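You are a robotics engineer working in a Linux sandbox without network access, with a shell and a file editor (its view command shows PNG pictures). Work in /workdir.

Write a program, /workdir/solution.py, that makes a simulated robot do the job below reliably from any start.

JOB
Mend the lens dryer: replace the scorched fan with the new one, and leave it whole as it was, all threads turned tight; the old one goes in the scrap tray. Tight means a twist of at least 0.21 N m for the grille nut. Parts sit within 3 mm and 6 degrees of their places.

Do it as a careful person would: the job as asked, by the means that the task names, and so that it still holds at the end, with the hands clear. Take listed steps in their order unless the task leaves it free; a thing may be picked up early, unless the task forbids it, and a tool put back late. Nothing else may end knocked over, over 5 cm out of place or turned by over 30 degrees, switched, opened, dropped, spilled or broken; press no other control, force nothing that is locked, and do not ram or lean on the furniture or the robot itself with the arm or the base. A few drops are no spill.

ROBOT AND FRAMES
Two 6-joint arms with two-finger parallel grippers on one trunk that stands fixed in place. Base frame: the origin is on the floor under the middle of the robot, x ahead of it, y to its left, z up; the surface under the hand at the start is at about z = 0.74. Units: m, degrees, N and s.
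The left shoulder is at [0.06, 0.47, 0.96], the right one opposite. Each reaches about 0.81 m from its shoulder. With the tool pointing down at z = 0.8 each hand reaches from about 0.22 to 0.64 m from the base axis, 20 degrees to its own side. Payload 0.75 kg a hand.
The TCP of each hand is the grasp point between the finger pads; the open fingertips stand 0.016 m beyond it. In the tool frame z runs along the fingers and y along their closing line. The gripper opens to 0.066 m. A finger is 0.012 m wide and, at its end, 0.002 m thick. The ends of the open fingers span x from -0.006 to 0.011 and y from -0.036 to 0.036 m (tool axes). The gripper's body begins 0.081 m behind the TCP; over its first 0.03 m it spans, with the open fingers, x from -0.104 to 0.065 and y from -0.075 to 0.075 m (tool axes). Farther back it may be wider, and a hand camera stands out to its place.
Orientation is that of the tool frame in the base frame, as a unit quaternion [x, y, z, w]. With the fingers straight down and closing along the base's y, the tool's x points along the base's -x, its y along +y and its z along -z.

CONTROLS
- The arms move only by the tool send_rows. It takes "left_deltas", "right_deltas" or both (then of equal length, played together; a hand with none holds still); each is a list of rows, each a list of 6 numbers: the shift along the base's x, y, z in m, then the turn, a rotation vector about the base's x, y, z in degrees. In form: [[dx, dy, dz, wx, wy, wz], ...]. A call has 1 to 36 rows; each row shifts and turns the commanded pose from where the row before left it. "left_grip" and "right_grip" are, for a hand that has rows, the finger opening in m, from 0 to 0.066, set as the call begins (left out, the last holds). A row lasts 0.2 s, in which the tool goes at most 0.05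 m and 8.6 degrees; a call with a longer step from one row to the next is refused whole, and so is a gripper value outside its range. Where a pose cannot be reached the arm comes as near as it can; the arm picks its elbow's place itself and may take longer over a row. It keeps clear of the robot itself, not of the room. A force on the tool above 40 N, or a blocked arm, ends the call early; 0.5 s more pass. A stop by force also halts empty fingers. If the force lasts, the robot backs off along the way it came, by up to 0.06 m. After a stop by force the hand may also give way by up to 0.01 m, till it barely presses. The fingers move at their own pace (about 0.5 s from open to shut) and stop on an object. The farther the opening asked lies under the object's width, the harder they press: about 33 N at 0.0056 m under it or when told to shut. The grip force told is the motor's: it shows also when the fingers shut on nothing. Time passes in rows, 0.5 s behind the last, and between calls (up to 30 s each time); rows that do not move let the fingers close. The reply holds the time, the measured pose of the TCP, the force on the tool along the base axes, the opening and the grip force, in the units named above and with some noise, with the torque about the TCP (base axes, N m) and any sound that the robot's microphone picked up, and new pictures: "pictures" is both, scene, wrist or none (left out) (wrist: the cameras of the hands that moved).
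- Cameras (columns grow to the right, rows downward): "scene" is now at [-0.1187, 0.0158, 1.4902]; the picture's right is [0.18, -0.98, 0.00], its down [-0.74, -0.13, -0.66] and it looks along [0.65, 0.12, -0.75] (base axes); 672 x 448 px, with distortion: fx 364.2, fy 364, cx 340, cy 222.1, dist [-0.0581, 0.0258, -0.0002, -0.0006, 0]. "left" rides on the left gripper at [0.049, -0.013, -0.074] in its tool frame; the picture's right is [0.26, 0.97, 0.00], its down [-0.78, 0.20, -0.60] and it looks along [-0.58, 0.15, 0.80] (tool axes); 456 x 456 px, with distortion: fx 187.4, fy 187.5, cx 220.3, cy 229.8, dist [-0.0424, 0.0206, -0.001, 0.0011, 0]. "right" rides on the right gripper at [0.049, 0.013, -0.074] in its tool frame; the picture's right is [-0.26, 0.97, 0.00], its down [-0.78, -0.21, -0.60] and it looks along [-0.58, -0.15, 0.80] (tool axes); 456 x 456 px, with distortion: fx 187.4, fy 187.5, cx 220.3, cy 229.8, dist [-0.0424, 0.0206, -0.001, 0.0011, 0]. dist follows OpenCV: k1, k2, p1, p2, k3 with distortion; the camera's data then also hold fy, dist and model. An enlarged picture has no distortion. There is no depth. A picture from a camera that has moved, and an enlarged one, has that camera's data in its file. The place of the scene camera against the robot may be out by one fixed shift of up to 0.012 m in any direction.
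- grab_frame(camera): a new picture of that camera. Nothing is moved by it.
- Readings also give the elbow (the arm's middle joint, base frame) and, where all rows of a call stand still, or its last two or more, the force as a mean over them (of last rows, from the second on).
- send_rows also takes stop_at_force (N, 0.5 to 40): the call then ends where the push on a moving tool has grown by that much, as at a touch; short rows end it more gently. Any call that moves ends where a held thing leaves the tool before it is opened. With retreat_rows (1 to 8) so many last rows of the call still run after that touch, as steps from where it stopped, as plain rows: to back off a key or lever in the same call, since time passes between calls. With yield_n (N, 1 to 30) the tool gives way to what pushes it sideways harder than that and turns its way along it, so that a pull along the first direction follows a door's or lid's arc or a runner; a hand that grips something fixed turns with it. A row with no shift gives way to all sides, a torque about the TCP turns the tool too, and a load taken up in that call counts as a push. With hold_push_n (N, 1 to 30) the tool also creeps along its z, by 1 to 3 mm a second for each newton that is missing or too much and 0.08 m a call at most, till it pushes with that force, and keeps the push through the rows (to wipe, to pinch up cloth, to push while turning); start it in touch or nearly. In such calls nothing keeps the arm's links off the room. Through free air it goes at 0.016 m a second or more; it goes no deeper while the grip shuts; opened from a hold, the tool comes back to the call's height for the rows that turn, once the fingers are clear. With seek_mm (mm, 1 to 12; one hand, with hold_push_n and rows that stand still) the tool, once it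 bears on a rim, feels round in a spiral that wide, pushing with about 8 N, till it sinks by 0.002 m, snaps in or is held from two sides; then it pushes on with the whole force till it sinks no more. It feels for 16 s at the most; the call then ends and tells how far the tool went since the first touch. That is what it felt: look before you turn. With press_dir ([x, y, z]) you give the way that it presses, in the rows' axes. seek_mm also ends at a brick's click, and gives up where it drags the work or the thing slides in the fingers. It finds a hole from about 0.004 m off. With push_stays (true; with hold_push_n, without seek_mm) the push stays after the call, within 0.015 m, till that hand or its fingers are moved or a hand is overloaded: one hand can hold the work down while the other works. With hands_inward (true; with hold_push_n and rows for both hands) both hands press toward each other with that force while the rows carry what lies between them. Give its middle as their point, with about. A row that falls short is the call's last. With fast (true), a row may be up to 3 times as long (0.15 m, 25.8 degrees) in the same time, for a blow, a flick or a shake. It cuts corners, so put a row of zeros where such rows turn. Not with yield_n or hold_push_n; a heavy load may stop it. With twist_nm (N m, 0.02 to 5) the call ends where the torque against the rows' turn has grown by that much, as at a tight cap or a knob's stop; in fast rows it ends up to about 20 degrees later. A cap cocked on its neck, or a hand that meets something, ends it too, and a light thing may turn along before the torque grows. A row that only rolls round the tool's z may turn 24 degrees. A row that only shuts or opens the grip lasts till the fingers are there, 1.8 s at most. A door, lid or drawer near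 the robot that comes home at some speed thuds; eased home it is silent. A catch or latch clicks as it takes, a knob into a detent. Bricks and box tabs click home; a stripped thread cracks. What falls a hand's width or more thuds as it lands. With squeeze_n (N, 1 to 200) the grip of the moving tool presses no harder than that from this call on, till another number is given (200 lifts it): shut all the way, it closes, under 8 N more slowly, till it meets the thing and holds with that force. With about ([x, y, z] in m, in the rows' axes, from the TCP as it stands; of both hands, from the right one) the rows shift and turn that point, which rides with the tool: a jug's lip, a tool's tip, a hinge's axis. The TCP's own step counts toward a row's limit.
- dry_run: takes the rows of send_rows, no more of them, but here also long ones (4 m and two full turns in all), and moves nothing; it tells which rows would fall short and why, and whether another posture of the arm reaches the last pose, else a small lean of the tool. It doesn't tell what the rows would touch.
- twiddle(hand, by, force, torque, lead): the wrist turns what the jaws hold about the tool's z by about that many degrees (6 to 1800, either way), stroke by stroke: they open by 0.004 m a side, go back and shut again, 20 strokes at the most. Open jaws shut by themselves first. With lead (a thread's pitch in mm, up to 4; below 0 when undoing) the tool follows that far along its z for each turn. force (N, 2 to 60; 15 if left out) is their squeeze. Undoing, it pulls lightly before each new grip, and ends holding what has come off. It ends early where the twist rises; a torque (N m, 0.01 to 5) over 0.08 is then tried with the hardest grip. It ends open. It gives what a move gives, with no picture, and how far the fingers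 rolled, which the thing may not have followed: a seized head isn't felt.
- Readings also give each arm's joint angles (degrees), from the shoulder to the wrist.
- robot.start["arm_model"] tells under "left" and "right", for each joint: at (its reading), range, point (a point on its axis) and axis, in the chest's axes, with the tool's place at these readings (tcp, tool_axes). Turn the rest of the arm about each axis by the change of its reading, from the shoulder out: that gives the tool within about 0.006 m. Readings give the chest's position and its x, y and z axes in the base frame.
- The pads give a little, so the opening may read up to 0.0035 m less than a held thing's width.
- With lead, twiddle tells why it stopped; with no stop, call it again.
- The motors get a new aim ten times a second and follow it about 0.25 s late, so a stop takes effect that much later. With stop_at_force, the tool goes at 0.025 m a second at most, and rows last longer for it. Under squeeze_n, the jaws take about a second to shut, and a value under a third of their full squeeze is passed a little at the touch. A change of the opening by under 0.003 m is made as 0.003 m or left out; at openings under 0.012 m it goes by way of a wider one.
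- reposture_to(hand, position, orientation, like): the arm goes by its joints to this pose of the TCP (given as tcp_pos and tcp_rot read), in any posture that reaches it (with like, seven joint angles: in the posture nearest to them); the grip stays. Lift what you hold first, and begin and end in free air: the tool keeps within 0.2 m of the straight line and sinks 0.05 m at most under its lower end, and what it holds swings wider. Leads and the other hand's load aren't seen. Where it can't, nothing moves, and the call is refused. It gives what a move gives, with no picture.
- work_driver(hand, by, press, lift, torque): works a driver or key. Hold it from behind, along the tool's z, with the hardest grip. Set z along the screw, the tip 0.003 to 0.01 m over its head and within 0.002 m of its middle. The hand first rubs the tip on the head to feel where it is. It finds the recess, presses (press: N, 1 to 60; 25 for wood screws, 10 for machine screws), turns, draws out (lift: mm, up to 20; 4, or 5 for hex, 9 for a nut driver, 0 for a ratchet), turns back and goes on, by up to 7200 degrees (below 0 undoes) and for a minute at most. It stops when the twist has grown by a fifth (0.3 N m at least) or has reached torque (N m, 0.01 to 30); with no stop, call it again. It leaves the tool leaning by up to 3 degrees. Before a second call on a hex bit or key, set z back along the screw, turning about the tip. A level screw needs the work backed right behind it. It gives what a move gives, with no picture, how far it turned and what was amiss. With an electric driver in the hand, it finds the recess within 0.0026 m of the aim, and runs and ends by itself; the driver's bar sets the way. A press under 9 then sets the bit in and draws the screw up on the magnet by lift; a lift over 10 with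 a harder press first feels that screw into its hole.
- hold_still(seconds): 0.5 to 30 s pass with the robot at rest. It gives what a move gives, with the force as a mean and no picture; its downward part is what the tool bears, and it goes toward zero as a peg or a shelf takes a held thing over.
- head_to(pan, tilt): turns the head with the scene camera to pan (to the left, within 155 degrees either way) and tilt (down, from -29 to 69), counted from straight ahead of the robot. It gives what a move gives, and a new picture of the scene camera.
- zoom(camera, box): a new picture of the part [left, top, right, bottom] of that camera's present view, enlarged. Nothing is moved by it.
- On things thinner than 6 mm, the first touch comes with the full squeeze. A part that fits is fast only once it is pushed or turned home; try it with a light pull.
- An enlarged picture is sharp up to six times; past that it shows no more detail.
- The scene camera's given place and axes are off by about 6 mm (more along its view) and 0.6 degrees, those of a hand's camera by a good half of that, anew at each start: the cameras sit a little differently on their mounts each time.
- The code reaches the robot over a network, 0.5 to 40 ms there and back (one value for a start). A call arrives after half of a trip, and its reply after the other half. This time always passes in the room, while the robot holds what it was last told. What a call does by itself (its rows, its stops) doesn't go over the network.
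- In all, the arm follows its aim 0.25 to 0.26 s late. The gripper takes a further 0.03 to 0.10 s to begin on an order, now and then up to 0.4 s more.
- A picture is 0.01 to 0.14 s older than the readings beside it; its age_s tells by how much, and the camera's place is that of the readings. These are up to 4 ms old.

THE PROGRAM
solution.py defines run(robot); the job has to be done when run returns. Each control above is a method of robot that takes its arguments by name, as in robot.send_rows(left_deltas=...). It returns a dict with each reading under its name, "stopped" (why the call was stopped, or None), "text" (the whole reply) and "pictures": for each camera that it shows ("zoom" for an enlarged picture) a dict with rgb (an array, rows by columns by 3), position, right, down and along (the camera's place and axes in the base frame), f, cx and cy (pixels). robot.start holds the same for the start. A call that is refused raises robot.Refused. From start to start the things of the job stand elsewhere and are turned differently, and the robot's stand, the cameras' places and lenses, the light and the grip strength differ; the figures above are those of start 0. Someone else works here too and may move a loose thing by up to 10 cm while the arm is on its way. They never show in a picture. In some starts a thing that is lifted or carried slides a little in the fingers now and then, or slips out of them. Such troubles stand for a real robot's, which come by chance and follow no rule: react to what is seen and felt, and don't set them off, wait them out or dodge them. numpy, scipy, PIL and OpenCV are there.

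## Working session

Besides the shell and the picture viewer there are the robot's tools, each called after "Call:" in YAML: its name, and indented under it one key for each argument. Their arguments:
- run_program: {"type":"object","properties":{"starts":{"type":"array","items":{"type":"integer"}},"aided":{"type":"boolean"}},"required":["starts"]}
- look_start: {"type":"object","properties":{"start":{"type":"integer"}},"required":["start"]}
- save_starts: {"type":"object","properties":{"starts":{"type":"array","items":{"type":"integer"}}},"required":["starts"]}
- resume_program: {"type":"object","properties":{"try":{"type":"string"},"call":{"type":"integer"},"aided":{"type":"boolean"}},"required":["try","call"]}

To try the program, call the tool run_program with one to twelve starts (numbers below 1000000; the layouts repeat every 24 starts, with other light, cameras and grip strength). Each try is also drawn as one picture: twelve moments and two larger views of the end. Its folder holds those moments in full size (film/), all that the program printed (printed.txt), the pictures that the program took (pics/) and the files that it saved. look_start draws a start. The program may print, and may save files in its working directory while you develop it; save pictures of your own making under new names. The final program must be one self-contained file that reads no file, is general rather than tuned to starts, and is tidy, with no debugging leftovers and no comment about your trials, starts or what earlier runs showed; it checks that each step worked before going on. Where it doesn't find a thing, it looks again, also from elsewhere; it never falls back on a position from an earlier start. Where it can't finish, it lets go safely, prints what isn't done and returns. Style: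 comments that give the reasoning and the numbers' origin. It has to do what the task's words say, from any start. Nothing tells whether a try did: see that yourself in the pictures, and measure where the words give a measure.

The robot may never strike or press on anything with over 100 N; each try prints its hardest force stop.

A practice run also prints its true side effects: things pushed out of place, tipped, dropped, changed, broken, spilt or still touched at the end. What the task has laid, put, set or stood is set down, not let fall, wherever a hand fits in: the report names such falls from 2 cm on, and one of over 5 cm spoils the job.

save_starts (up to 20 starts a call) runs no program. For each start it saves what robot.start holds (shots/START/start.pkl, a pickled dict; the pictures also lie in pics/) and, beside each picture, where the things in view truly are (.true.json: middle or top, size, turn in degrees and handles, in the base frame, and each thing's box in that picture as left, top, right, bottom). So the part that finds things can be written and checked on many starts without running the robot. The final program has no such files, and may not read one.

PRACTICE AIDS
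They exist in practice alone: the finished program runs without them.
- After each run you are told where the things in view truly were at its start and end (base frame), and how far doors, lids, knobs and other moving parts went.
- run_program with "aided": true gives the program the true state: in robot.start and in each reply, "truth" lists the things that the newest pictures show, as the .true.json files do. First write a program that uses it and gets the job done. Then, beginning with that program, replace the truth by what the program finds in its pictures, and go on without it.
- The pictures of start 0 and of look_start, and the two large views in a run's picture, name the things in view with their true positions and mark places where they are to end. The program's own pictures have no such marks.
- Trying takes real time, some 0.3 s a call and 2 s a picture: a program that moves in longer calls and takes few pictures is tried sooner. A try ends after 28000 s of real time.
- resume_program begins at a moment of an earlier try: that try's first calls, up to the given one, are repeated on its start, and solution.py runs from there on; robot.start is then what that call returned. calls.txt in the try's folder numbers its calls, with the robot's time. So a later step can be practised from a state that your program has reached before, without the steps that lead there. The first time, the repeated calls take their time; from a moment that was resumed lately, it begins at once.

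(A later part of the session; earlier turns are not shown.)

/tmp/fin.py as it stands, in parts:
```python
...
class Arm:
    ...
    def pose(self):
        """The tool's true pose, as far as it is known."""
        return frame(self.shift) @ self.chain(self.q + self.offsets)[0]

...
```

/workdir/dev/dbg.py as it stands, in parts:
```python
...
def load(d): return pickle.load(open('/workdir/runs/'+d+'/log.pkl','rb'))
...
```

Call:
run_program:
  starts: [160,161,162,163,164,165,166,167,168,169,170,171]

```text
start 160: the program ran to its end; ended at 1512 s after 612 calls; force stops 0; side effects: none; picture: runs/048_start160/film.png
truly, at the start (base frame, m): dryer base middle [0.392, 0.02, 0.795], turned -31.0 degrees; new fan middle [0.449, -0.188, 0.752], turned -114.0 degrees; fan shroud middle [0.392, 0.019, 0.794], turned -31.0 degrees; heater plate middle [0.392, 0.019, 0.815], turned -31.0 degrees; top grille middle [0.392, 0.019, 0.83], turned -31.0 degrees; grille nut middle [0.341, 0.05, 0.845], turned -31.0 degrees; grille nut middle [0.444, -0.011, 0.845], turned -31.0 degrees; scrap top [0.497, 0.34, 0.744], turned -90.0 degrees; scrap tray middle [0.497, 0.34, 0.752], turned -90.0 degrees; leaflet middle [0.694, -0.146, 0.873], turned -87.0 degrees
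truly, at the end (base frame, m): dryer base middle [0.364, 0.048, 0.795], turned -33.0 degrees; new fan middle [0.289, -0.043, 0.752], turned -104.0 degrees; fan shroud middle [0.38, 0.498, 0.754], turned -33.0 degrees; heater plate middle [0.33, 0.361, 0.747], turned -33.0 degrees; top grille middle [0.357, 0.224, 0.757], turned 15.0 degrees; grille nut middle [0.369, 0.199, 0.748], turned -122.0 degrees; grille nut middle [0.464, 0.161, 0.747], turned -153.0 degrees; scorched fan middle [0.497, 0.34, 0.756], turned 5.0 degrees; scrap top [0.497, 0.34, 0.744], turned -90.0 degrees; leaflet middle [0.694, -0.146, 0.873], turned -87.0 degrees; scrap tray middle [0.497, 0.34, 0.752], turned -90.0 degrees; yellow show sunglasses left temple middle [0.37, -0.671, 0.767], turned to -0.0 degrees (shut 88.0, open 0.0)
truly, parts that move: yellow show sunglasses left temple turns from 88 (shut) to 0 (open) degrees: -0 at the start, -0 to -0 on the way, -0 at the end; yellow show sunglasses right temple turns from 88 (shut) to 0 (open) degrees: 0 at the start, 0 to 0 on the way, 0 at the end; teal show sunglasses left temple turns from 88 (shut) to 0 (open) degrees: -0 at the start, -0 to -0 on the way, -0 at the end

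start 161: the program ran to its end; ended at 1330 s after 791 calls; force stops 0; side effects: none; picture: runs/048_start161/film.png
truly, at the start (base frame, m): dryer base middle [0.364, 0.061, 0.795], turned -117.0 degrees; new fan middle [0.321, -0.242, 0.752], turned 171.0 degrees; fan shroud middle [0.364, 0.062, 0.794], turned -117.0 degrees; heater plate middle [0.364, 0.062, 0.815], turned -117.0 degrees; top grille middle [0.364, 0.062, 0.83], turned -117.0 degrees; grille nut middle [0.391, 0.115, 0.845], turned -117.0 degrees; grille nut middle [0.337, 0.008, 0.845], turned -117.0 degrees; scrap top [0.447, 0.34, 0.744], turned -90.0 degrees; scrap tray middle [0.447, 0.34, 0.752], turned -90.0 degrees; leaflet middle [0.65, -0.03, 0.873], turned -79.0 degrees
truly, at the end (base frame, m): dryer base middle [0.351, 0.061, 0.795], turned -121.0 degrees; fan shroud middle [0.35, 0.062, 0.794], turned -121.0 degrees; heater plate middle [0.351, 0.061, 0.815], turned -121.0 degrees; top grille middle [0.351, 0.061, 0.83], turned -121.0 degrees; grille nut middle [0.382, 0.112, 0.845], turned -4.0 degrees; grille nut middle [0.32, 0.009, 0.845], turned -6.0 degrees; scorched fan middle [0.445, 0.341, 0.756], turned -13.0 degrees; scrap top [0.447, 0.34, 0.744], turned -90.0 degrees; yellow show sunglasses left temple middle [0.32, -0.671, 0.767], turned to -0.0 degrees (shut 88.0, open 0.0); scrap tray middle [0.447, 0.34, 0.752], turned -90.0 degrees; show sunglasses middle [0.247, -0.74, 0.762], turned -90.0 degrees; small mirror middle [0.492, -0.74, 0.784], turned -90.0 degrees; sign holder middle [0.467, -0.74, 0.749], turned -90.0 degrees; yellow show sunglasses right temple middle [0.323, -0.809, 0.767], turned to 0.0 degrees (shut 88.0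, open 0.0); teal show sunglasses left temple middle [0.27, -0.846, 0.766], turned to -0.0 degrees (shut 88.0, open 0.0)
truly, parts that move: yellow show sunglasses left temple turns from 88 (shut) to 0 (open) degrees: -0 at the start, -0 to -0 on the way, -0 at the end; yellow show sunglasses right temple turns from 88 (shut) to 0 (open) degrees: 0 at the start, 0 to 0 on the way, 0 at the end; teal show sunglasses left temple turns from 88 (shut) to 0 (open) degrees: -0 at the start, -0 to -0 on the way, -0 at the end

start 162: the program ran to its end; ended at 1419 s after 874 calls; force stops 0; side effects: none; picture: runs/048_start162/film.png
truly, at the start (base frame, m): dryer base middle [0.397, 0.038, 0.795], turned -80.0 degrees; new fan middle [0.495, -0.118, 0.752], turned -167.0 degrees; fan shroud middle [0.397, 0.038, 0.794], turned -80.0 degrees; heater plate middle [0.397, 0.038, 0.815], turned -80.0 degrees; top grille middle [0.397, 0.038, 0.83], turned -80.0 degrees; grille nut middle [0.386, 0.097, 0.845], turned -80.0 degrees; grille nut middle [0.407, -0.021, 0.845], turned -80.0 degrees; scrap top [0.547, 0.34, 0.744], turned -90.0 degrees; scrap tray middle [0.547, 0.34, 0.752], turned -90.0 degrees; leaflet middle [0.765, -0.025, 0.873], turned -99.0 degrees
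truly, at the end (base frame, m): dryer base middle [0.397, 0.036, 0.795], turned -81.0 degrees; new fan middle [0.397, 0.036, 0.794], turned -104.0 degrees; fan shroud middle [0.396, 0.036, 0.794], turned -81.0 degrees; heater plate middle [0.396, 0.037, 0.815], turned -80.0 degrees; top grille middle [0.396, 0.037, 0.83], turned -80.0 degrees; grille nut middle [0.387, 0.095, 0.845], turned 97.0 degrees; grille nut middle [0.407, -0.023, 0.845], turned 88.0 degrees; scorched fan middle [0.549, 0.334, 0.756], turned -40.0 degrees; scrap top [0.547, 0.34, 0.744], turned -90.0 degrees; yellow show sunglasses left temple middle [0.42, -0.671, 0.767], turned to -0.0 degrees (shut 88.0, open 0.0); show sunglasses middle [0.347, -0.74, 0.762], turned -90.0 degrees; scrap tray middle [0.547, 0.34, 0.752], turned -90.0 degrees; yellow show sunglasses right temple middle [0.423, -0.809, 0.767], turned to 0.0 degrees (shut 88.0, open 0.0)
truly, parts that move: yellow show sunglasses left temple turns from 88 (shut) to 0 (open) degrees: -0 at the start, -0 to -0 on the way, -0 at the end; yellow show sunglasses right temple turns from 88 (shut) to 0 (open) degrees: 0 at the start, 0 to 0 on the way, 0 at the end; teal show sunglasses left temple turns from 88 (shut) to 0 (open) degrees: -0 at the start, -0 to -0 on the way, -0 at the end

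start 163: the program ran to its end; ended at 1432 s after 826 calls; force stops 1, the hardest at 40 N; side effects: none; picture: runs/048_start163/film.png
truly, at the start (base frame, m): dryer base middle [0.363, 0.058, 0.795], turned -71.0 degrees; new fan middle [0.433, -0.128, 0.752], turned 128.0 degrees; fan shroud middle [0.362, 0.058, 0.794], turned -71.0 degrees; heater plate middle [0.362, 0.058, 0.815], turned -71.0 degrees; top grille middle [0.362, 0.058, 0.83], turned -71.0 degrees; grille nut middle [0.343, 0.115, 0.845], turned -71.0 degrees; grille nut middle [0.382, 0.001, 0.845], turned -71.0 degrees; scrap top [0.497, 0.34, 0.744], turned -90.0 degrees; scrap tray middle [0.497, 0.34, 0.752], turned -90.0 degrees; leaflet middle [0.664, 0.021, 0.873], turned -107.0 degrees
truly, at the end (base frame, m): dryer base middle [0.358, 0.066, 0.795], turned -67.0 degrees; fan shroud middle [0.358, 0.065, 0.794], turned -67.0 degrees; heater plate middle [0.358, 0.065, 0.815], turned -67.0 degrees; top grille middle [0.358, 0.065, 0.83], turned -67.0 degrees; grille nut middle [0.335, 0.121, 0.845], turned 107.0 degrees; grille nut middle [0.382, 0.011, 0.845], turned 148.0 degrees; scorched fan middle [0.495, 0.338, 0.756], turned -35.0 degrees; scrap top [0.497, 0.34, 0.744], turned -90.0 degrees; yellow show sunglasses left temple middle [0.37, -0.671, 0.767], turned to -0.0 degrees (shut 88.0, open 0.0); scrap tray middle [0.497, 0.34, 0.752], turned -90.0 degrees; show sunglasses middle [0.297, -0.74, 0.762], turned -90.0 degrees; yellow show sunglasses right temple middle [0.373, -0.809, 0.767], turned to 0.0 degrees (shut 88.0, open 0.0); small mirror middle [0.542, -0.74, 0.784], turned -90.0 degrees; teal show sunglasses left temple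 middle [0.32, -0.846, 0.766], turned to -0.0 degrees (shut 88.0, open 0.0)
truly, parts that move: yellow show sunglasses left temple turns from 88 (shut) to 0 (open) degrees: -0 at the start, -0 to -0 on the way, -0 at the end; yellow show sunglasses right temple turns from 88 (shut) to 0 (open) degrees: 0 at the start, 0 to 0 on the way, 0 at the end; teal show sunglasses left temple turns from 88 (shut) to 0 (open) degrees: -0 at the start, -0 to -0 on the way, -0 at the end

start 164: the program ran to its end; ended at 1000 s after 286 calls; force stops 0; side effects: none; picture: runs/048_start164/film.png
truly, at the start (base frame, m): dryer base middle [0.385, 0.1, 0.795], turned -91.0 degrees; new fan middle [0.379, -0.096, 0.752], turned 154.0 degrees; fan shroud middle [0.385, 0.1, 0.794], turned -91.0 degrees; heater plate middle [0.385, 0.1, 0.815], turned -91.0 degrees; top grille middle [0.385, 0.1, 0.83], turned -91.0 degrees; grille nut middle [0.386, 0.16, 0.845], turned -91.0 degrees; grille nut middle [0.384, 0.04, 0.845], turned -91.0 degrees; scrap top [0.447, 0.34, 0.744], turned -90.0 degrees; scrap tray middle [0.447, 0.34, 0.752], turned -90.0 degrees; leaflet middle [0.633, 0.023, 0.873], turned -80.0 degrees
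truly, at the end (base frame, m): dryer base middle [0.382, 0.1, 0.795], turned -93.0 degrees; new fan middle [0.379, -0.096, 0.752], turned 154.0 degrees; fan shroud middle [0.382, 0.1, 0.794], turned -93.0 degrees; heater plate middle [0.381, 0.1, 0.815], turned -92.0 degrees; top grille middle [0.27, 0.084, 0.787], turned -106.0 degrees; grille nut middle [0.282, -0.021, 0.747], turned 161.0 degrees; grille nut middle [0.277, 0.219, 0.747], turned 173.0 degrees; scrap top [0.447, 0.34, 0.744], turned -90.0 degrees; scrap tray middle [0.447, 0.34, 0.752], turned -90.0 degrees; yellow show sunglasses left temple middle [0.32, -0.671, 0.767], turned to -0.0 degrees (shut 88.0, open 0.0); leaflet middle [0.657, 0.064, 0.873], turned -87.0 degrees
truly, parts that move: yellow show sunglasses right temple turns from 88 (shut) to 0 (open) degrees: 0 at the start, 0 to 0 on the way, 0 at the end; teal show sunglasses left temple turns from 88 (shut) to 0 (open) degrees: -0 at the start, -0 to -0 on the way, -0 at the end; yellow show sunglasses left temple turns from 88 (shut) to 0 (open) degrees: -0 at the start, -0 to -0 on the way, -0 at the end; pink show sunglasses left temple turns from 88 (shut) to 0 (open) degrees: -0 at the start, -0 to -0 on the way, -0 at the end

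start 165: the program ran to its end; ended at 1255 s after 793 calls; force stops 0; side effects: none; picture: runs/048_start165/film.png
truly, at the start (base frame, m): dryer base middle [0.38, -0.003, 0.795], turned -63.0 degrees; new fan middle [0.44, -0.214, 0.752], turned 66.0 degrees; fan shroud middle [0.379, -0.003, 0.794], turned -63.0 degrees; heater plate middle [0.379, -0.003, 0.815], turned -63.0 degrees; top grille middle [0.379, -0.003, 0.83], turned -63.0 degrees; grille nut middle [0.352, 0.051, 0.845], turned -63.0 degrees; grille nut middle [0.407, -0.056, 0.845], turned -63.0 degrees; scrap top [0.547, 0.34, 0.744], turned -90.0 degrees; leaflet middle [0.672, -0.077, 0.873], turned -103.0 degrees
truly, at the end (base frame, m): dryer base middle [0.378, 0.0, 0.795], turned -65.0 degrees; fan shroud middle [0.378, 0.0, 0.794], turned -65.0 degrees; heater plate middle [0.379, 0.0, 0.815], turned -65.0 degrees; top grille middle [0.378, 0.001, 0.83], turned -65.0 degrees; grille nut middle [0.353, 0.055, 0.845], turned 114.0 degrees; grille nut middle [0.404, -0.054, 0.845], turned -151.0 degrees; scorched fan middle [0.545, 0.337, 0.756], turned -36.0 degrees; scrap top [0.547, 0.34, 0.744], turned -90.0 degrees; yellow show sunglasses left temple middle [0.42, -0.671, 0.767], turned to -0.0 degrees (shut 88.0, open 0.0); show sunglasses middle [0.347, -0.74, 0.762], turned -90.0 degrees; scrap tray middle [0.547, 0.34, 0.752], turned -90.0 degrees; yellow show sunglasses right temple middle [0.423, -0.809, 0.767], turned to 0.0 degrees (shut 88.0, open 0.0); teal show sunglasses left temple middle [0.37, -0.846, 0.766], turned to -0.0 degrees (shut 88.0, open 0.0); small mirror middle [0.592, -0.74, 0.784], turned -90.0 degrees; sign holder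 middle [0.567, -0.74, 0.749], turned -90.0 degrees
truly, parts that move: yellow show sunglasses left temple turns from 88 (shut) to 0 (open) degrees: -0 at the start, -0 to -0 on the way, -0 at the end; yellow show sunglasses right temple turns from 88 (shut) to 0 (open) degrees: 0 at the start, 0 to 0 on the way, 0 at the end; teal show sunglasses left temple turns from 88 (shut) to 0 (open) degrees: -0 at the start, -0 to -0 on the way, -0 at the end

start 166: the program ran to its end; ended at 1614 s after 959 calls; force stops 0; side effects: ld heater is still touched; picture: runs/048_start166/film.png
truly, at the start (base frame, m): dryer base middle [0.352, 0.048, 0.795], turned -30.0 degrees; new fan middle [0.401, -0.313, 0.752], turned 42.0 degrees; fan shroud middle [0.352, 0.048, 0.794], turned -30.0 degrees; heater plate middle [0.352, 0.048, 0.815], turned -30.0 degrees; top grille middle [0.352, 0.048, 0.83], turned -30.0 degrees; grille nut middle [0.3, 0.078, 0.845], turned -30.0 degrees; grille nut middle [0.404, 0.018, 0.845], turned -30.0 degrees; scrap top [0.447, 0.34, 0.744], turned -90.0 degrees; leaflet middle [0.581, 0.022, 0.873], turned -85.0 degrees; scrap tray middle [0.447, 0.34, 0.752], turned -90.0 degrees
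truly, at the end (base frame, m): dryer base middle [0.353, 0.058, 0.795], turned -27.0 degrees; new fan middle [0.353, 0.058, 0.795], turned 22.0 degrees; fan shroud middle [0.354, 0.057, 0.808], turned -28.0 degrees; heater plate middle [0.355, 0.056, 0.863], turned -28.0 degrees; top grille middle [0.622, 0.406, 0.747], turned -27.0 degrees; grille nut middle [0.291, -0.057, 0.747], turned 131.0 degrees; grille nut middle [0.325, 0.206, 0.747], turned -146.0 degrees; scorched fan middle [0.447, 0.339, 0.756], turned -37.0 degrees; scrap top [0.447, 0.34, 0.744], turned -90.0 degrees; leaflet middle [0.617, 0.037, 0.873], turned -94.0 degrees; yellow show sunglasses left temple middle [0.32, -0.671, 0.767], turned to -0.0 degrees (shut 88.0, open 0.0); scrap tray middle [0.447, 0.34, 0.752], turned -90.0 degrees; show sunglasses middle [0.247, -0.74, 0.762], turned -90.0 degrees; season sign middle [0.442, -0.74, 0.767], turned -90.0 degrees; small mirror middle [0.492, -0.74, 0.784], turned -90.0 degrees; sign holder middle [0.467, -0.74, 0.749], turned -90.0 degrees
truly, parts that move: yellow show sunglasses left temple turns from 88 (shut) to 0 (open) degrees: -0 at the start, -0 to -0 on the way, -0 at the end; yellow show sunglasses right temple turns from 88 (shut) to 0 (open) degrees: 0 at the start, 0 to 0 on the way, 0 at the end; teal show sunglasses left temple turns from 88 (shut) to 0 (open) degrees: -0 at the start, -0 to -0 on the way, -0 at the end

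start 167: the program ran to its end; ended at 1180 s after 759 calls; force stops 0; side effects: none; picture: runs/048_start167/film.png
truly, at the start (base frame, m): dryer base middle [0.366, -0.024, 0.795], turned -70.0 degrees; new fan middle [0.5, -0.299, 0.752], turned -39.0 degrees; fan shroud middle [0.366, -0.024, 0.794], turned -70.0 degrees; heater plate middle [0.366, -0.024, 0.815], turned -70.0 degrees; top grille middle [0.366, -0.024, 0.83], turned -70.0 degrees; grille nut middle [0.345, 0.032, 0.845], turned -70.0 degrees; grille nut middle [0.387, -0.08, 0.845], turned -70.0 degrees; scrap top [0.547, 0.34, 0.744], turned -90.0 degrees; scrap tray middle [0.547, 0.34, 0.752], turned -90.0 degrees; leaflet middle [0.737, -0.027, 0.873], turned -85.0 degrees
truly, at the end (base frame, m): dryer base middle [0.363, -0.024, 0.795], turned -71.0 degrees; fan shroud middle [0.363, -0.025, 0.794], turned -72.0 degrees; heater plate middle [0.363, -0.025, 0.815], turned -71.0 degrees; top grille middle [0.362, -0.024, 0.83], turned -71.0 degrees; grille nut middle [0.344, 0.033, 0.845], turned 105.0 degrees; grille nut middle [0.382, -0.081, 0.845], turned -148.0 degrees; scorched fan middle [0.545, 0.343, 0.756], turned -31.0 degrees; scrap top [0.547, 0.34, 0.744], turned -90.0 degrees; yellow show sunglasses left temple middle [0.42, -0.671, 0.767], turned to -0.0 degrees (shut 88.0, open 0.0); show sunglasses middle [0.347, -0.74, 0.762], turned -90.0 degrees; scrap tray middle [0.547, 0.34, 0.752], turned -90.0 degrees; yellow show sunglasses right temple middle [0.423, -0.809, 0.767], turned to 0.0 degrees (shut 88.0, open 0.0); teal show sunglasses left temple middle [0.37, -0.846, 0.766], turned to -0.0 degrees (shut 88.0, open 0.0); small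 mirror middle [0.592, -0.74, 0.784], turned -90.0 degrees; sign holder middle [0.567, -0.74, 0.749], turned -90.0 degrees
truly, parts that move: yellow show sunglasses left temple turns from 88 (shut) to 0 (open) degrees: -0 at the start, -0 to -0 on the way, -0 at the end; yellow show sunglasses right temple turns from 88 (shut) to 0 (open) degrees: 0 at the start, 0 to 0 on the way, 0 at the end; teal show sunglasses left temple turns from 88 (shut) to 0 (open) degrees: -0 at the start, -0 to -0 on the way, -0 at the end

start 168: the program ran to its end; ended at 962 s after 360 calls; force stops 0; side effects: none; picture: runs/048_start168/film.png
truly, at the start (base frame, m): dryer base middle [0.358, -0.028, 0.795], turned -138.0 degrees; new fan middle [0.529, 0.003, 0.752], turned -34.0 degrees; fan shroud middle [0.358, -0.028, 0.794], turned -138.0 degrees; heater plate middle [0.358, -0.028, 0.815], turned -138.0 degrees; top grille middle [0.358, -0.028, 0.83], turned -138.0 degrees; grille nut middle [0.403, 0.012, 0.845], turned -138.0 degrees; grille nut middle [0.313, -0.068, 0.845], turned -138.0 degrees; scrap top [0.547, 0.34, 0.744], turned -90.0 degrees
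truly, at the end (base frame, m): dryer base middle [0.355, -0.025, 0.795], turned -133.0 degrees; new fan middle [0.524, 0.023, 0.752], turned -33.0 degrees; fan shroud middle [0.355, -0.025, 0.794], turned -133.0 degrees; heater plate middle [0.355, -0.025, 0.815], turned -133.0 degrees; top grille middle [0.354, -0.025, 0.83], turned -133.0 degrees; grille nut middle [0.341, 0.122, 0.747], turned 108.0 degrees; scrap top [0.547, 0.34, 0.744], turned -90.0 degrees; leaflet middle [0.73, -0.019, 0.873], turned -79.0 degrees; scrap tray middle [0.547, 0.34, 0.752], turned -90.0 degrees
truly, parts that move: yellow show sunglasses left temple turns from 88 (shut) to 0 (open) degrees: -0 at the start, -0 to -0 on the way, -0 at the end; yellow show sunglasses right temple turns from 88 (shut) to 0 (open) degrees: 0 at the start, 0 to 0 on the way, 0 at the end; teal show sunglasses left temple turns from 88 (shut) to 0 (open) degrees: -0 at the start, -0 to -0 on the way, -0 at the end

start 169: the program ran to its end; ended at 1320 s after 843 calls; force stops 0; side effects: none; picture: runs/048_start169/film.png
truly, at the start (base frame, m): dryer base middle [0.383, -0.014, 0.795], turned -78.0 degrees; new fan middle [0.449, -0.264, 0.752], turned 122.0 degrees; fan shroud middle [0.383, -0.014, 0.794], turned -78.0 degrees; heater plate middle [0.383, -0.014, 0.815], turned -78.0 degrees; top grille middle [0.383, -0.014, 0.83], turned -78.0 degrees; grille nut middle [0.371, 0.045, 0.845], turned -78.0 degrees; grille nut middle [0.396, -0.073, 0.845], turned -78.0 degrees; scrap top [0.497, 0.34, 0.744], turned -90.0 degrees; scrap tray middle [0.497, 0.34, 0.752], turned -90.0 degrees
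truly, at the end (base frame, m): dryer base middle [0.379, -0.009, 0.795], turned -76.0 degrees; fan shroud middle [0.379, -0.009, 0.794], turned -76.0 degrees; heater plate middle [0.38, -0.009, 0.815], turned -76.0 degrees; top grille middle [0.38, -0.009, 0.83], turned -76.0 degrees; grille nut middle [0.365, 0.049, 0.845], turned 130.0 degrees; grille nut middle [0.393, -0.068, 0.845], turned -84.0 degrees; scorched fan middle [0.496, 0.339, 0.756], turned -34.0 degrees; scrap top [0.497, 0.34, 0.744], turned -90.0 degrees; yellow show sunglasses left temple middle [0.37, -0.671, 0.767], turned to -0.0 degrees (shut 88.0, open 0.0); scrap tray middle [0.497, 0.34, 0.752], turned -90.0 degrees; show sunglasses middle [0.297, -0.74, 0.762], turned -90.0 degrees; season sign middle [0.492, -0.74, 0.767], turned -90.0 degrees; yellow show sunglasses right temple middle [0.373, -0.809, 0.767], turned to 0.0 degrees (shut 88.0, open 0.0); small mirror middle [0.542, -0.74, 0.784], turned -90.0 degrees; sign holder middle [0.517, -0.74, 0.749], turned -90.0 degrees; teal show sunglasses left temple middle [0.32, -0.846, 0.766], turned to -0.0 degrees (shut 88.0, open 0.0)
truly, parts that move: yellow show sunglasses left temple turns from 88 (shut) to 0 (open) degrees: -0 at the start, -0 to -0 on the way, -0 at the end; yellow show sunglasses right temple turns from 88 (shut) to 0 (open) degrees: 0 at the start, 0 to 0 on the way, 0 at the end; teal show sunglasses left temple turns from 88 (shut) to 0 (open) degrees: -0 at the start, -0 to -0 on the way, -0 at the end

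start 170: the program ran to its end; ended at 1784 s after 1008 calls; force stops 1, the hardest at 40 N; side effects: none; picture: runs/048_start170/film.png
truly, at the start (base frame, m): dryer base middle [0.339, 0.016, 0.795], turned -118.0 degrees; new fan middle [0.37, -0.16, 0.752], turned 104.0 degrees; fan shroud middle [0.339, 0.016, 0.794], turned -118.0 degrees; heater plate middle [0.339, 0.016, 0.815], turned -118.0 degrees; top grille middle [0.339, 0.016, 0.83], turned -118.0 degrees; grille nut middle [0.367, 0.07, 0.845], turned -118.0 degrees; grille nut middle [0.311, -0.037, 0.845], turned -118.0 degrees; scrap top [0.497, 0.34, 0.744], turned -90.0 degrees; scrap tray middle [0.497, 0.34, 0.752], turned -90.0 degrees; leaflet middle [0.682, -0.082, 0.873], turned -84.0 degrees
truly, at the end (base frame, m): dryer base middle [0.344, 0.067, 0.795], turned -113.0 degrees; fan shroud middle [0.343, 0.067, 0.794], turned -113.0 degrees; heater plate middle [0.344, 0.068, 0.815], turned -113.0 degrees; top grille middle [0.343, 0.067, 0.83], turned -113.0 degrees; grille nut middle [0.32, 0.012, 0.845], turned 12.0 degrees; grille nut middle [0.367, 0.122, 0.845], turned -87.0 degrees; scorched fan middle [0.497, 0.341, 0.756], turned -39.0 degrees; scrap top [0.497, 0.34, 0.744], turned -90.0 degrees; yellow show sunglasses left temple middle [0.37, -0.671, 0.767], turned to -0.0 degrees (shut 88.0, open 0.0); scrap tray middle [0.497, 0.34, 0.752], turned -90.0 degrees; show sunglasses middle [0.297, -0.74, 0.762], turned -90.0 degrees; season sign middle [0.492, -0.74, 0.767], turned -90.0 degrees; yellow show sunglasses right temple middle [0.373, -0.809, 0.767], turned to 0.0 degrees (shut 88.0, open 0.0); small mirror middle [0.542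, -0.74, 0.784], turned -90.0 degrees; sign holder middle [0.517, -0.74, 0.749], turned -90.0 degrees; teal show sunglasses left temple middle [0.32, -0.846, 0.766], turned to -0.0 degrees (shut 88.0, open 0.0)
truly, parts that move: yellow show sunglasses left temple turns from 88 (shut) to 0 (open) degrees: -0 at the start, -0 to -0 on the way, -0 at the end; yellow show sunglasses right temple turns from 88 (shut) to 0 (open) degrees: 0 at the start, 0 to 0 on the way, 0 at the end; teal show sunglasses left temple turns from 88 (shut) to 0 (open) degrees: -0 at the start, -0 to -0 on the way, -0 at the end

start 171: the program ran to its end; ended at 2306 s after 993 calls; force stops 0; side effects: ld heater is still touched; picture: runs/048_start171/film.png
truly, at the start (base frame, m): dryer base middle [0.422, -0.058, 0.795], turned -60.0 degrees; new fan middle [0.311, -0.232, 0.752], turned 2.0 degrees; fan shroud middle [0.422, -0.058, 0.794], turned -60.0 degrees; heater plate middle [0.422, -0.058, 0.815], turned -60.0 degrees; top grille middle [0.422, -0.058, 0.83], turned -60.0 degrees; grille nut middle [0.392, -0.006, 0.845], turned -60.0 degrees; grille nut middle [0.453, -0.11, 0.845], turned -60.0 degrees; scrap top [0.547, 0.34, 0.744], turned -90.0 degrees
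truly, at the end (base frame, m): dryer base middle [0.416, -0.062, 0.795], turned -56.0 degrees; new fan middle [0.416, -0.061, 0.794], turned 42.0 degrees; fan shroud middle [0.416, -0.061, 0.808], turned -56.0 degrees; heater plate middle [0.364, -0.483, 1.003], turned 180.0 degrees; top grille middle [0.426, -0.349, 0.747], turned -56.0 degrees; grille nut middle [0.297, -0.135, 0.747], turned -170.0 degrees; grille nut middle [0.409, -0.224, 0.747], turned 114.0 degrees; scorched fan middle [0.545, 0.341, 0.756], turned -75.0 degrees; scrap top [0.547, 0.34, 0.744], turned -90.0 degrees; yellow show sunglasses left temple middle [0.42, -0.671, 0.767], turned to -0.0 degrees (shut 88.0, open 0.0); show sunglasses middle [0.347, -0.74, 0.762], turned -90.0 degrees; scrap tray middle [0.547, 0.34, 0.752], turned -90.0 degrees; yellow show sunglasses right temple middle [0.423, -0.809, 0.767], turned to 0.0 degrees (shut 88.0, open 0.0); teal show sunglasses left temple middle [0.37, -0.846, 0.766], turned to -0.0 degrees (shut 88.0, open 0.0); sign holder middle [0.567, -0.74, 0.749], turned -90.0 degrees
truly, parts that move: yellow show sunglasses left temple turns from 88 (shut) to 0 (open) degrees: -0 at the start, -0 to -0 on the way, -0 at the end; yellow show sunglasses right temple turns from 88 (shut) to 0 (open) degrees: 0 at the start, 0 to 0 on the way, 0 at the end; teal show sunglasses left temple turns from 88 (shut) to 0 (open) degrees: -0 at the start, -0 to -0 on the way, -0 at the end; pink show sunglasses left temple turns from 88 (shut) to 0 (open) degrees: -0 at the start, -0 to -0 on the way, -0 at the end
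```

```bash
cd /workdir/dev; cat > s2.sh <<'E'
#!/bin/bash
# s2.sh RUN : troubles, finds and shoves, compactly
for d in /workdir/runs/$1*; do echo "== $(basename $d) $(grep -E 'END' $d/out.txt)"; grep -E -A1 'TROUBLE' $d/out.txt >/dev/null; awk '/TROUBLE/{t=$1} /^Trouble/{sub("Trouble: ","");print t,$0} /located/{print} /   shove/{print} /RuntimeError|Error:/{print}' $d/out.txt | sed -E 's/ +/ /g; s/fake [0-9]+ in .*(work|attempt)>/fake /; s/>(follow>)*(play>)?send//; s/the commanded pose.*//; s/the //g; s/np\.//g; s/\.[0-9]+//g; s/arm was stopped: stopped in//' | cut -c1-100; done
E
chmod +x s2.sh; ./s2.sh 048
```

```text
== 048_start160 
#208 injected drop.
 #232 located top grille [419 200 755] axis [14 -1 98] True
#234 fake 235 in pick_up>pick>come_down>move>follow>follow>play.
#283 injected drop.
#347 injected drop.
 #367 located fan shroud [375 50 865] axis [ 0 -0 100] True
#405 injected drop.
#472 fake bring>thread>enter>slide>play.
 #509 located second grille nut [287 -46 814] axis [-99 12 -4] True
#513 second grille nut is not where it was.
#516 fake back_off>move>follow>follow>play.
 #526 located second grille nut [283 -60 780] axis [ 60 71 -34] True
#530 second grille nut is not where it was.
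#568 second grille nut is nowhere to be seen.
#612 second grille nut is nowhere to be seen.
 if STATE['last'].count(str(trouble)) >= (2 if 'nowhere' in str(trouble) else 4) and 'injected' not 
RuntimeError: stuck
== 048_start161 #790 END t1328 True
#245 injected drop.
#278 fake put_down>lay>lay>touch_down>slide>play.
#317 injected drop.
 #329 located scorched fan [375 73 808] axis [ 6 54 83] True
#603 right  row 7 (right hand): held thing left tool; 
 #626 located first grille nut [270 25 749] axis [85 51 -4] True
 #652 located first grille nut [444 -94 747] axis [ -0 -1 100] False
== 048_start162 #873 END t1416 True
#24 fake unscrew>grip_for_stroke>grip>settle>steer>play.
#203 injected drop.
#204 fake back_off>nudge.
 #216 located top grille [420 39 844] axis [ 0 -1 100] True
#256 injected drop.
 #266 located heater plate [420 40 817] axis [ 1 -0 100] True
#308 injected drop.
#359 injected drop.
 #371 located scorched fan [432 18 804] axis [ 21 -34 91] True
#429 new fan is not where it was.
 #439 located new fan [574 -44 751] axis [ 0 2 100] False
#454 fake 455 in thread>enter>settle>move>follow>follow>play.
#591 fake bring>thread>enter>slide>play.
#634 fake bring>thread>wiggle>play.
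== 048_start163 #825 END t1430 True
#81 fake 82 in lay>lay>hover>travel>follow>follow>play.
#192 injected drop.
 #204 located top grille [354 69 858] axis [ 0 0 100] True
#245 injected drop.
 #255 located heater plate [354 69 858] axis [ 0 -0 100] True
#293 injected drop.
 #305 located fan shroud [354 68 864] axis [ -0 -1 100] True
#312 fake pick_up>pick>take>draw_off>slide>play.
 #327 located fan shroud [354 68 864] axis [ -0 -1 100] True
#342 fake put_down>lay>lay>touch_down>slide>play.
#429 fake 430 in bring>thread>enter>move>follow>follow>play.
#436 left  row 6 (left hand): force on tool passed its limit at 40 N (readings are from after stop);
#450 left hand did not get where it was sent.
#484 fake bring>thread>slide_down>slide>play.
#512 fake bring>pick>grip>nudge.
#562 top grille is not where it was.
 #572 located top grille [367 272 747] axis [ -2 -0 100] False
== 048_start164 
#189 injected drop.
#241 top grille is nowhere to be seen.
#286 top grille is nowhere to be seen.
 if STATE['last'].count(str(trouble)) >= (2 if 'nowhere' in str(trouble) else 4) and 'injected' not 
RuntimeError: stuck
== 048_start165 #792 END t1253 True
#11 fake 12 in unscrew>reach_round>come_down>move>follow>follow>play.
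#27 fake unscrew>grip_for_stroke>grip>relax>play.
#221 injected drop.
#302 injected drop.
 #312 located fan shroud [381 9 795] axis [-4 -8 99] True
#320 fingers did not close on fan shroud.
#321 fake back_off>nudge.
#370 injected drop.
#704 fake 705 in grip_for_stroke>grip>settle>move>follow>follow>play.
#763 fake tighten>roll>nudge.
== 048_start166 
#145 fake unscrew>roll>nudge.
#207 injected drop.
 #219 located top grille [353 55 854] axis [25 49 82] True
#256 injected drop.
#277 fake pick_up>pick>take>draw_off>slide>play.
#340 injected drop.
 #350 located fan shroud [412 180 753] axis [-5 -6 99] False
#363 injected drop.
 #375 located scorched fan [370 32 802] axis [ 28 -24 92] True
#494 fan shroud does not lie in fingers as it should.
#539 fake bring>thread>unload>slide>play.
#552 fake 553 in locate>inspect>look_down>travel>follow>follow>play.
 #564 located heater plate [351 50 830] axis [ 0 3 99] True
#655 heater plate catches on its way down.
#688 fake bring>thread>enter>settle>steer>play.
#777 heater plate catches on its way down.
#867 heater plate catches on its way down.
#959 heater plate catches on its way down.
 if STATE['last'].count(str(trouble)) >= (2 if 'nowhere' in str(trouble) else 4) and 'injected' not 
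RuntimeError: stuck
== 048_start167 #758 END t1178 True
#209 injected drop.
#257 injected drop.
#312 injected drop.
#314 fake back_off>nudge.
#319 fake 320 in survey>views>park>travel>follow>follow>play.
 #332 located fan shroud [371 -11 866] axis [ 1 2 100] True
#564 fake screw_down>grip_for_stroke>grip>nudge.
== 048_start168 
#38 fake 39 in grip_for_stroke>grip>settle>move>follow>follow>play.
#87 fake unscrew>grip_for_stroke>grip>relax>play.
#204 right  row 7 (right hand): held thing left tool; 
 #214 located first grille nut [373 -41 834] axis [-71 67 19] True
#214 no hand gets at first grille nut.
 shove [ 0 -0 0] (True_, float64(inf)) [351 -40 849]
#225 fingers met something beside first grille nut.
 #241 located first grille nut [545 9 749] axis [-100 -2 0] True
#241 no hand gets at first grille nut.
 shove [0 0 0] (True_, float64(6)) [550 -15 769]
 #261 located first grille nut [339 97 780] axis [52 84 8] True
#265 first grille nut is not where it was.
 #280 located first grille nut [340 96 780] axis [51 85 9] True
#284 first grille nut is not where it was.
 #306 located first grille nut [493 35 782] axis [ 90 -33 -24] True
#316 fingers did not close on first grille nut.
 #326 located first grille nut [494 41 790] axis [ 65 -71 -24] True
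#331 first grille nut is not where it was.
#346 fake 347 in locate>inspect>look_down>travel>follow>follow>play.
 #356 located first grille nut [508 48 761] axis [ 35 -92 -16] True
#360 first grille nut is not where it was.
 if STATE['last'].count(str(trouble)) >= (2 if 'nowhere' in str(trouble) else 4) and 'injected' not 
RuntimeError: stuck
== 048_start169 #842 END t1318 True
#212 injected drop.
 #223 located top grille [378 -9 858] axis [ 0 0 100] True
#268 injected drop.
 #279 located heater plate [377 -9 816] axis [ -0 3 100] True
#330 injected drop.
#477 fake 478 in bring>thread>enter>move>follow>follow>play.
#510 fake 511 in thread>enter>settle>move>follow>follow>play.
#523 fake put_down>lay>lay>touch_down>slide>play.
#655 fake screw_down>roll>nudge.
#680 fake screw_down>roll>nudge.
== 048_start170 #1007 END t1782 True
#190 injected drop.
 #203 located top grille [327 17 859] axis [ 0 -0 100] True
#237 fake 238 in pick>grip>settle>move>follow>follow>play.
#242 fake 243 in survey>views>park>travel>follow>follow>play.
#266 injected drop.
#318 fake pick_up>pick>take>draw_off>slide>play.
#350 injected drop.
 #361 located fan shroud [328 20 865] axis [ 0 -0 100] True
#372 right  row 6 (right hand): held thing left tool; 
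 #386 located fan shroud [322 -48 821] axis [ 25 -64 71] True
#386 no hand gets at fan shroud.
 shove [ 0 -0 0] (False_, float64(inf)) [263 -97 836]
 #401 located fan shroud [321 -49 821] axis [ 19 -67 71] True
#401 no hand gets at fan shroud.
 shove [-0 0 0] (False_, float64(inf)) [394 -48 836]
 #418 located fan shroud [318 -50 821] axis [ 35 -58 73] True
#418 no hand gets at fan shroud.
 shove [ 0 -0 0] (False_, float64(inf)) [ 255 -102 836]
 #440 located fan shroud [326 -39 822] axis [ 56 -39 72] True
#567 heater plate is not where it was.
 #578 located heater plate [488 -79 756] axis [14 -9 98] True
#817 fake bring>thread>enter>slide>play.
#821 left  row 6 (left hand): force on tool passed its limit at 40 N (readings are from after stop);
#872 fake screw_down>grip_for_stroke>grip>relax>play.
#925 fake screw_down>roll>nudge.
== 048_start171 
#60 fake unscrew>grip_for_stroke>grip>relax>play.
#61 fake back_off>nudge.
#155 fake unscrew>let_go>nudge.
#158 fake back_off>move>follow>follow>play.
#223 injected drop.
#303 injected drop.
#358 fan shroud is nowhere to be seen.
 #400 located fan shroud [524 28 753] axis [-12 5 99] False
#419 injected drop.
 #431 located scorched fan [414 -59 808] axis [ 45 -37 80] True
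#463 fake 464 in bring>pick>come_down>move>follow>follow>play.
#519 fan shroud is not where it was.
 #529 located fan shroud [530 28 725] axis [-9 4 99] True
#529 no hand gets at fan shroud.
 shove [0 0 0] (False_, float64(inf)) [472 27 740]
#538 fingers met something beside fan shroud.
 #548 located fan shroud [548 29 753] axis [ -2 1 100] False
#649 left hand does not reach [ 0 -0 0].
 #663 located fan shroud [406 -50 806] axis [ 0 -0 100] True
#775 fan shroud catches on its way down.
#808 fake bring>thread>enter>steer>play.
#900 fake bring>thread>slide_down>slide>play.
#980 heater plate catches on its way down.
#987 dryer is nowhere to be seen.
#993 dryer is nowhere to be seen.
 if STATE['last'].count(str(trouble)) >= (2 if 'nowhere' in str(trouble) else 4) and 'injected' not 
RuntimeError: stuck
```

```bash
cd /workdir/dev && cat p.py; sed -n '/#204 TROUBLE/,/#265 TROUBLE/p' ../runs/048_start168/out.txt | grep -v "^find" | cut -c1-140; python3 - <<'E'
import pickle
L=pickle.load(open('/workdir/runs/048_start168/log.pkl','rb'))
print([(n,list(l[2]['pictures'])[0]) for n,l in enumerate(L) if 200<n<266 and l[2].get('pictures')])
E
```

```text
from dbg import *
import sys,glob
# p.py RUN:call ... : the raw pictures
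ims=[]; c={}
for a in sys.argv[1:]:
    r,n=a.split(':'); d=glob.glob('/workdir/runs/'+r+'*')[0].split('/')[-1]
    if d not in c: c={d:load(d)}
    im=list(c[d][int(n)][2]['pictures'].values())[0]['rgb']; w=im.shape[1]
    if w>600: im=im[:,(w-448)//2:(w+448)//2]
    im=cv2.resize(im,(400,400),interpolation=cv2.INTER_AREA); cv2.putText(im,a,(3,14),0,0.5,(0,255,255)); ims.append(im)
sheet(ims,min(3,len(ims)))
#204 TROUBLE
Trouble: the right arm was stopped: stopped in row 7 (right hand): the held thing left the tool; the commanded pose is now the measured one.
#210 STEP locate first grille nut t363
   confirm 9 0.73/89 0.61/72
   facing 0.05 step [ 9.3 14.3 17.8]
   #214 located first grille nut [373.5 -41.9 834.3] axis [-71.4  67.2  19.5] True
#214 STEP pick_up first grille nut t0
#214 TROUBLE
Trouble: no hand gets at the first grille nut.
#220 STEP shove first grille nut t394
   shove [ 0.7 -0.7  0.0] (np.True_, np.float64(inf)) [351.7 -40.9 849.3]
#225 TROUBLE
Trouble: the fingers met something beside the first grille nut.
#231 STEP locate first grille nut t416
   confirm 13 0.76/105 0.43/60
   confirm 69 0.81/115 0.52/55
   facing 0.37 step [ 3.9 24.3 33.2]
   #241 located first grille nut [545.1   9.8 749.9] axis [-100.0   -2.3    0.5] True
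#241 STEP pick_up first grille nut t0
#241 TROUBLE
Trouble: no hand gets at the first grille nut.
#247 STEP shove first grille nut t494
   shove [0.6 0.8 0.0] (np.True_, np.float64(6.307174677929203)) [550.6 -15.4 769.0]
   #251 shoved l [545.5   4.0 767.4] tilt [ 20.8 -20.8] az 13.9 F [ 10.4 -10.8  -2.8] Tz 0.07 w 0.0
#252 STEP locate first grille nut t508
   confirm 46 0.63/99 0.43/66
   confirm 28 0.66/75 0.60/71
   facing -0.43 step [1.3 4.2 9.0]
   #261 located first grille nut [339.9  97.6 780.7] axis [52.7 84.6  8.3] True
#261 STEP pick_up first grille nut t0
   #265 see first grille nut 0.14/21 [332.6  90.0  41.2] y-79.7 tilt [30.5 48.3] 
#265 TROUBLE
[(202, 'right'), (203, 'scene'), (210, 'scene'), (212, 'right'), (214, 'zoom'), (220, 'scene'), (231, 'scene'), (233, 'right'), (235, 'zoom'), (237, 'scene'), (239, 'left'), (241, 'zoom'), (247, 'scene'), (254, 'left'), (256, 'zoom'), (259, 'right'), (261, 'zoom'), (265, 'left')]
```

```bash
cd /workdir/dev && python3 p.py 048_start168:212 048_start168:214 048_start168:237 048_start168:241 048_start168:254 048_start168:261
```

```text
(no output)
```

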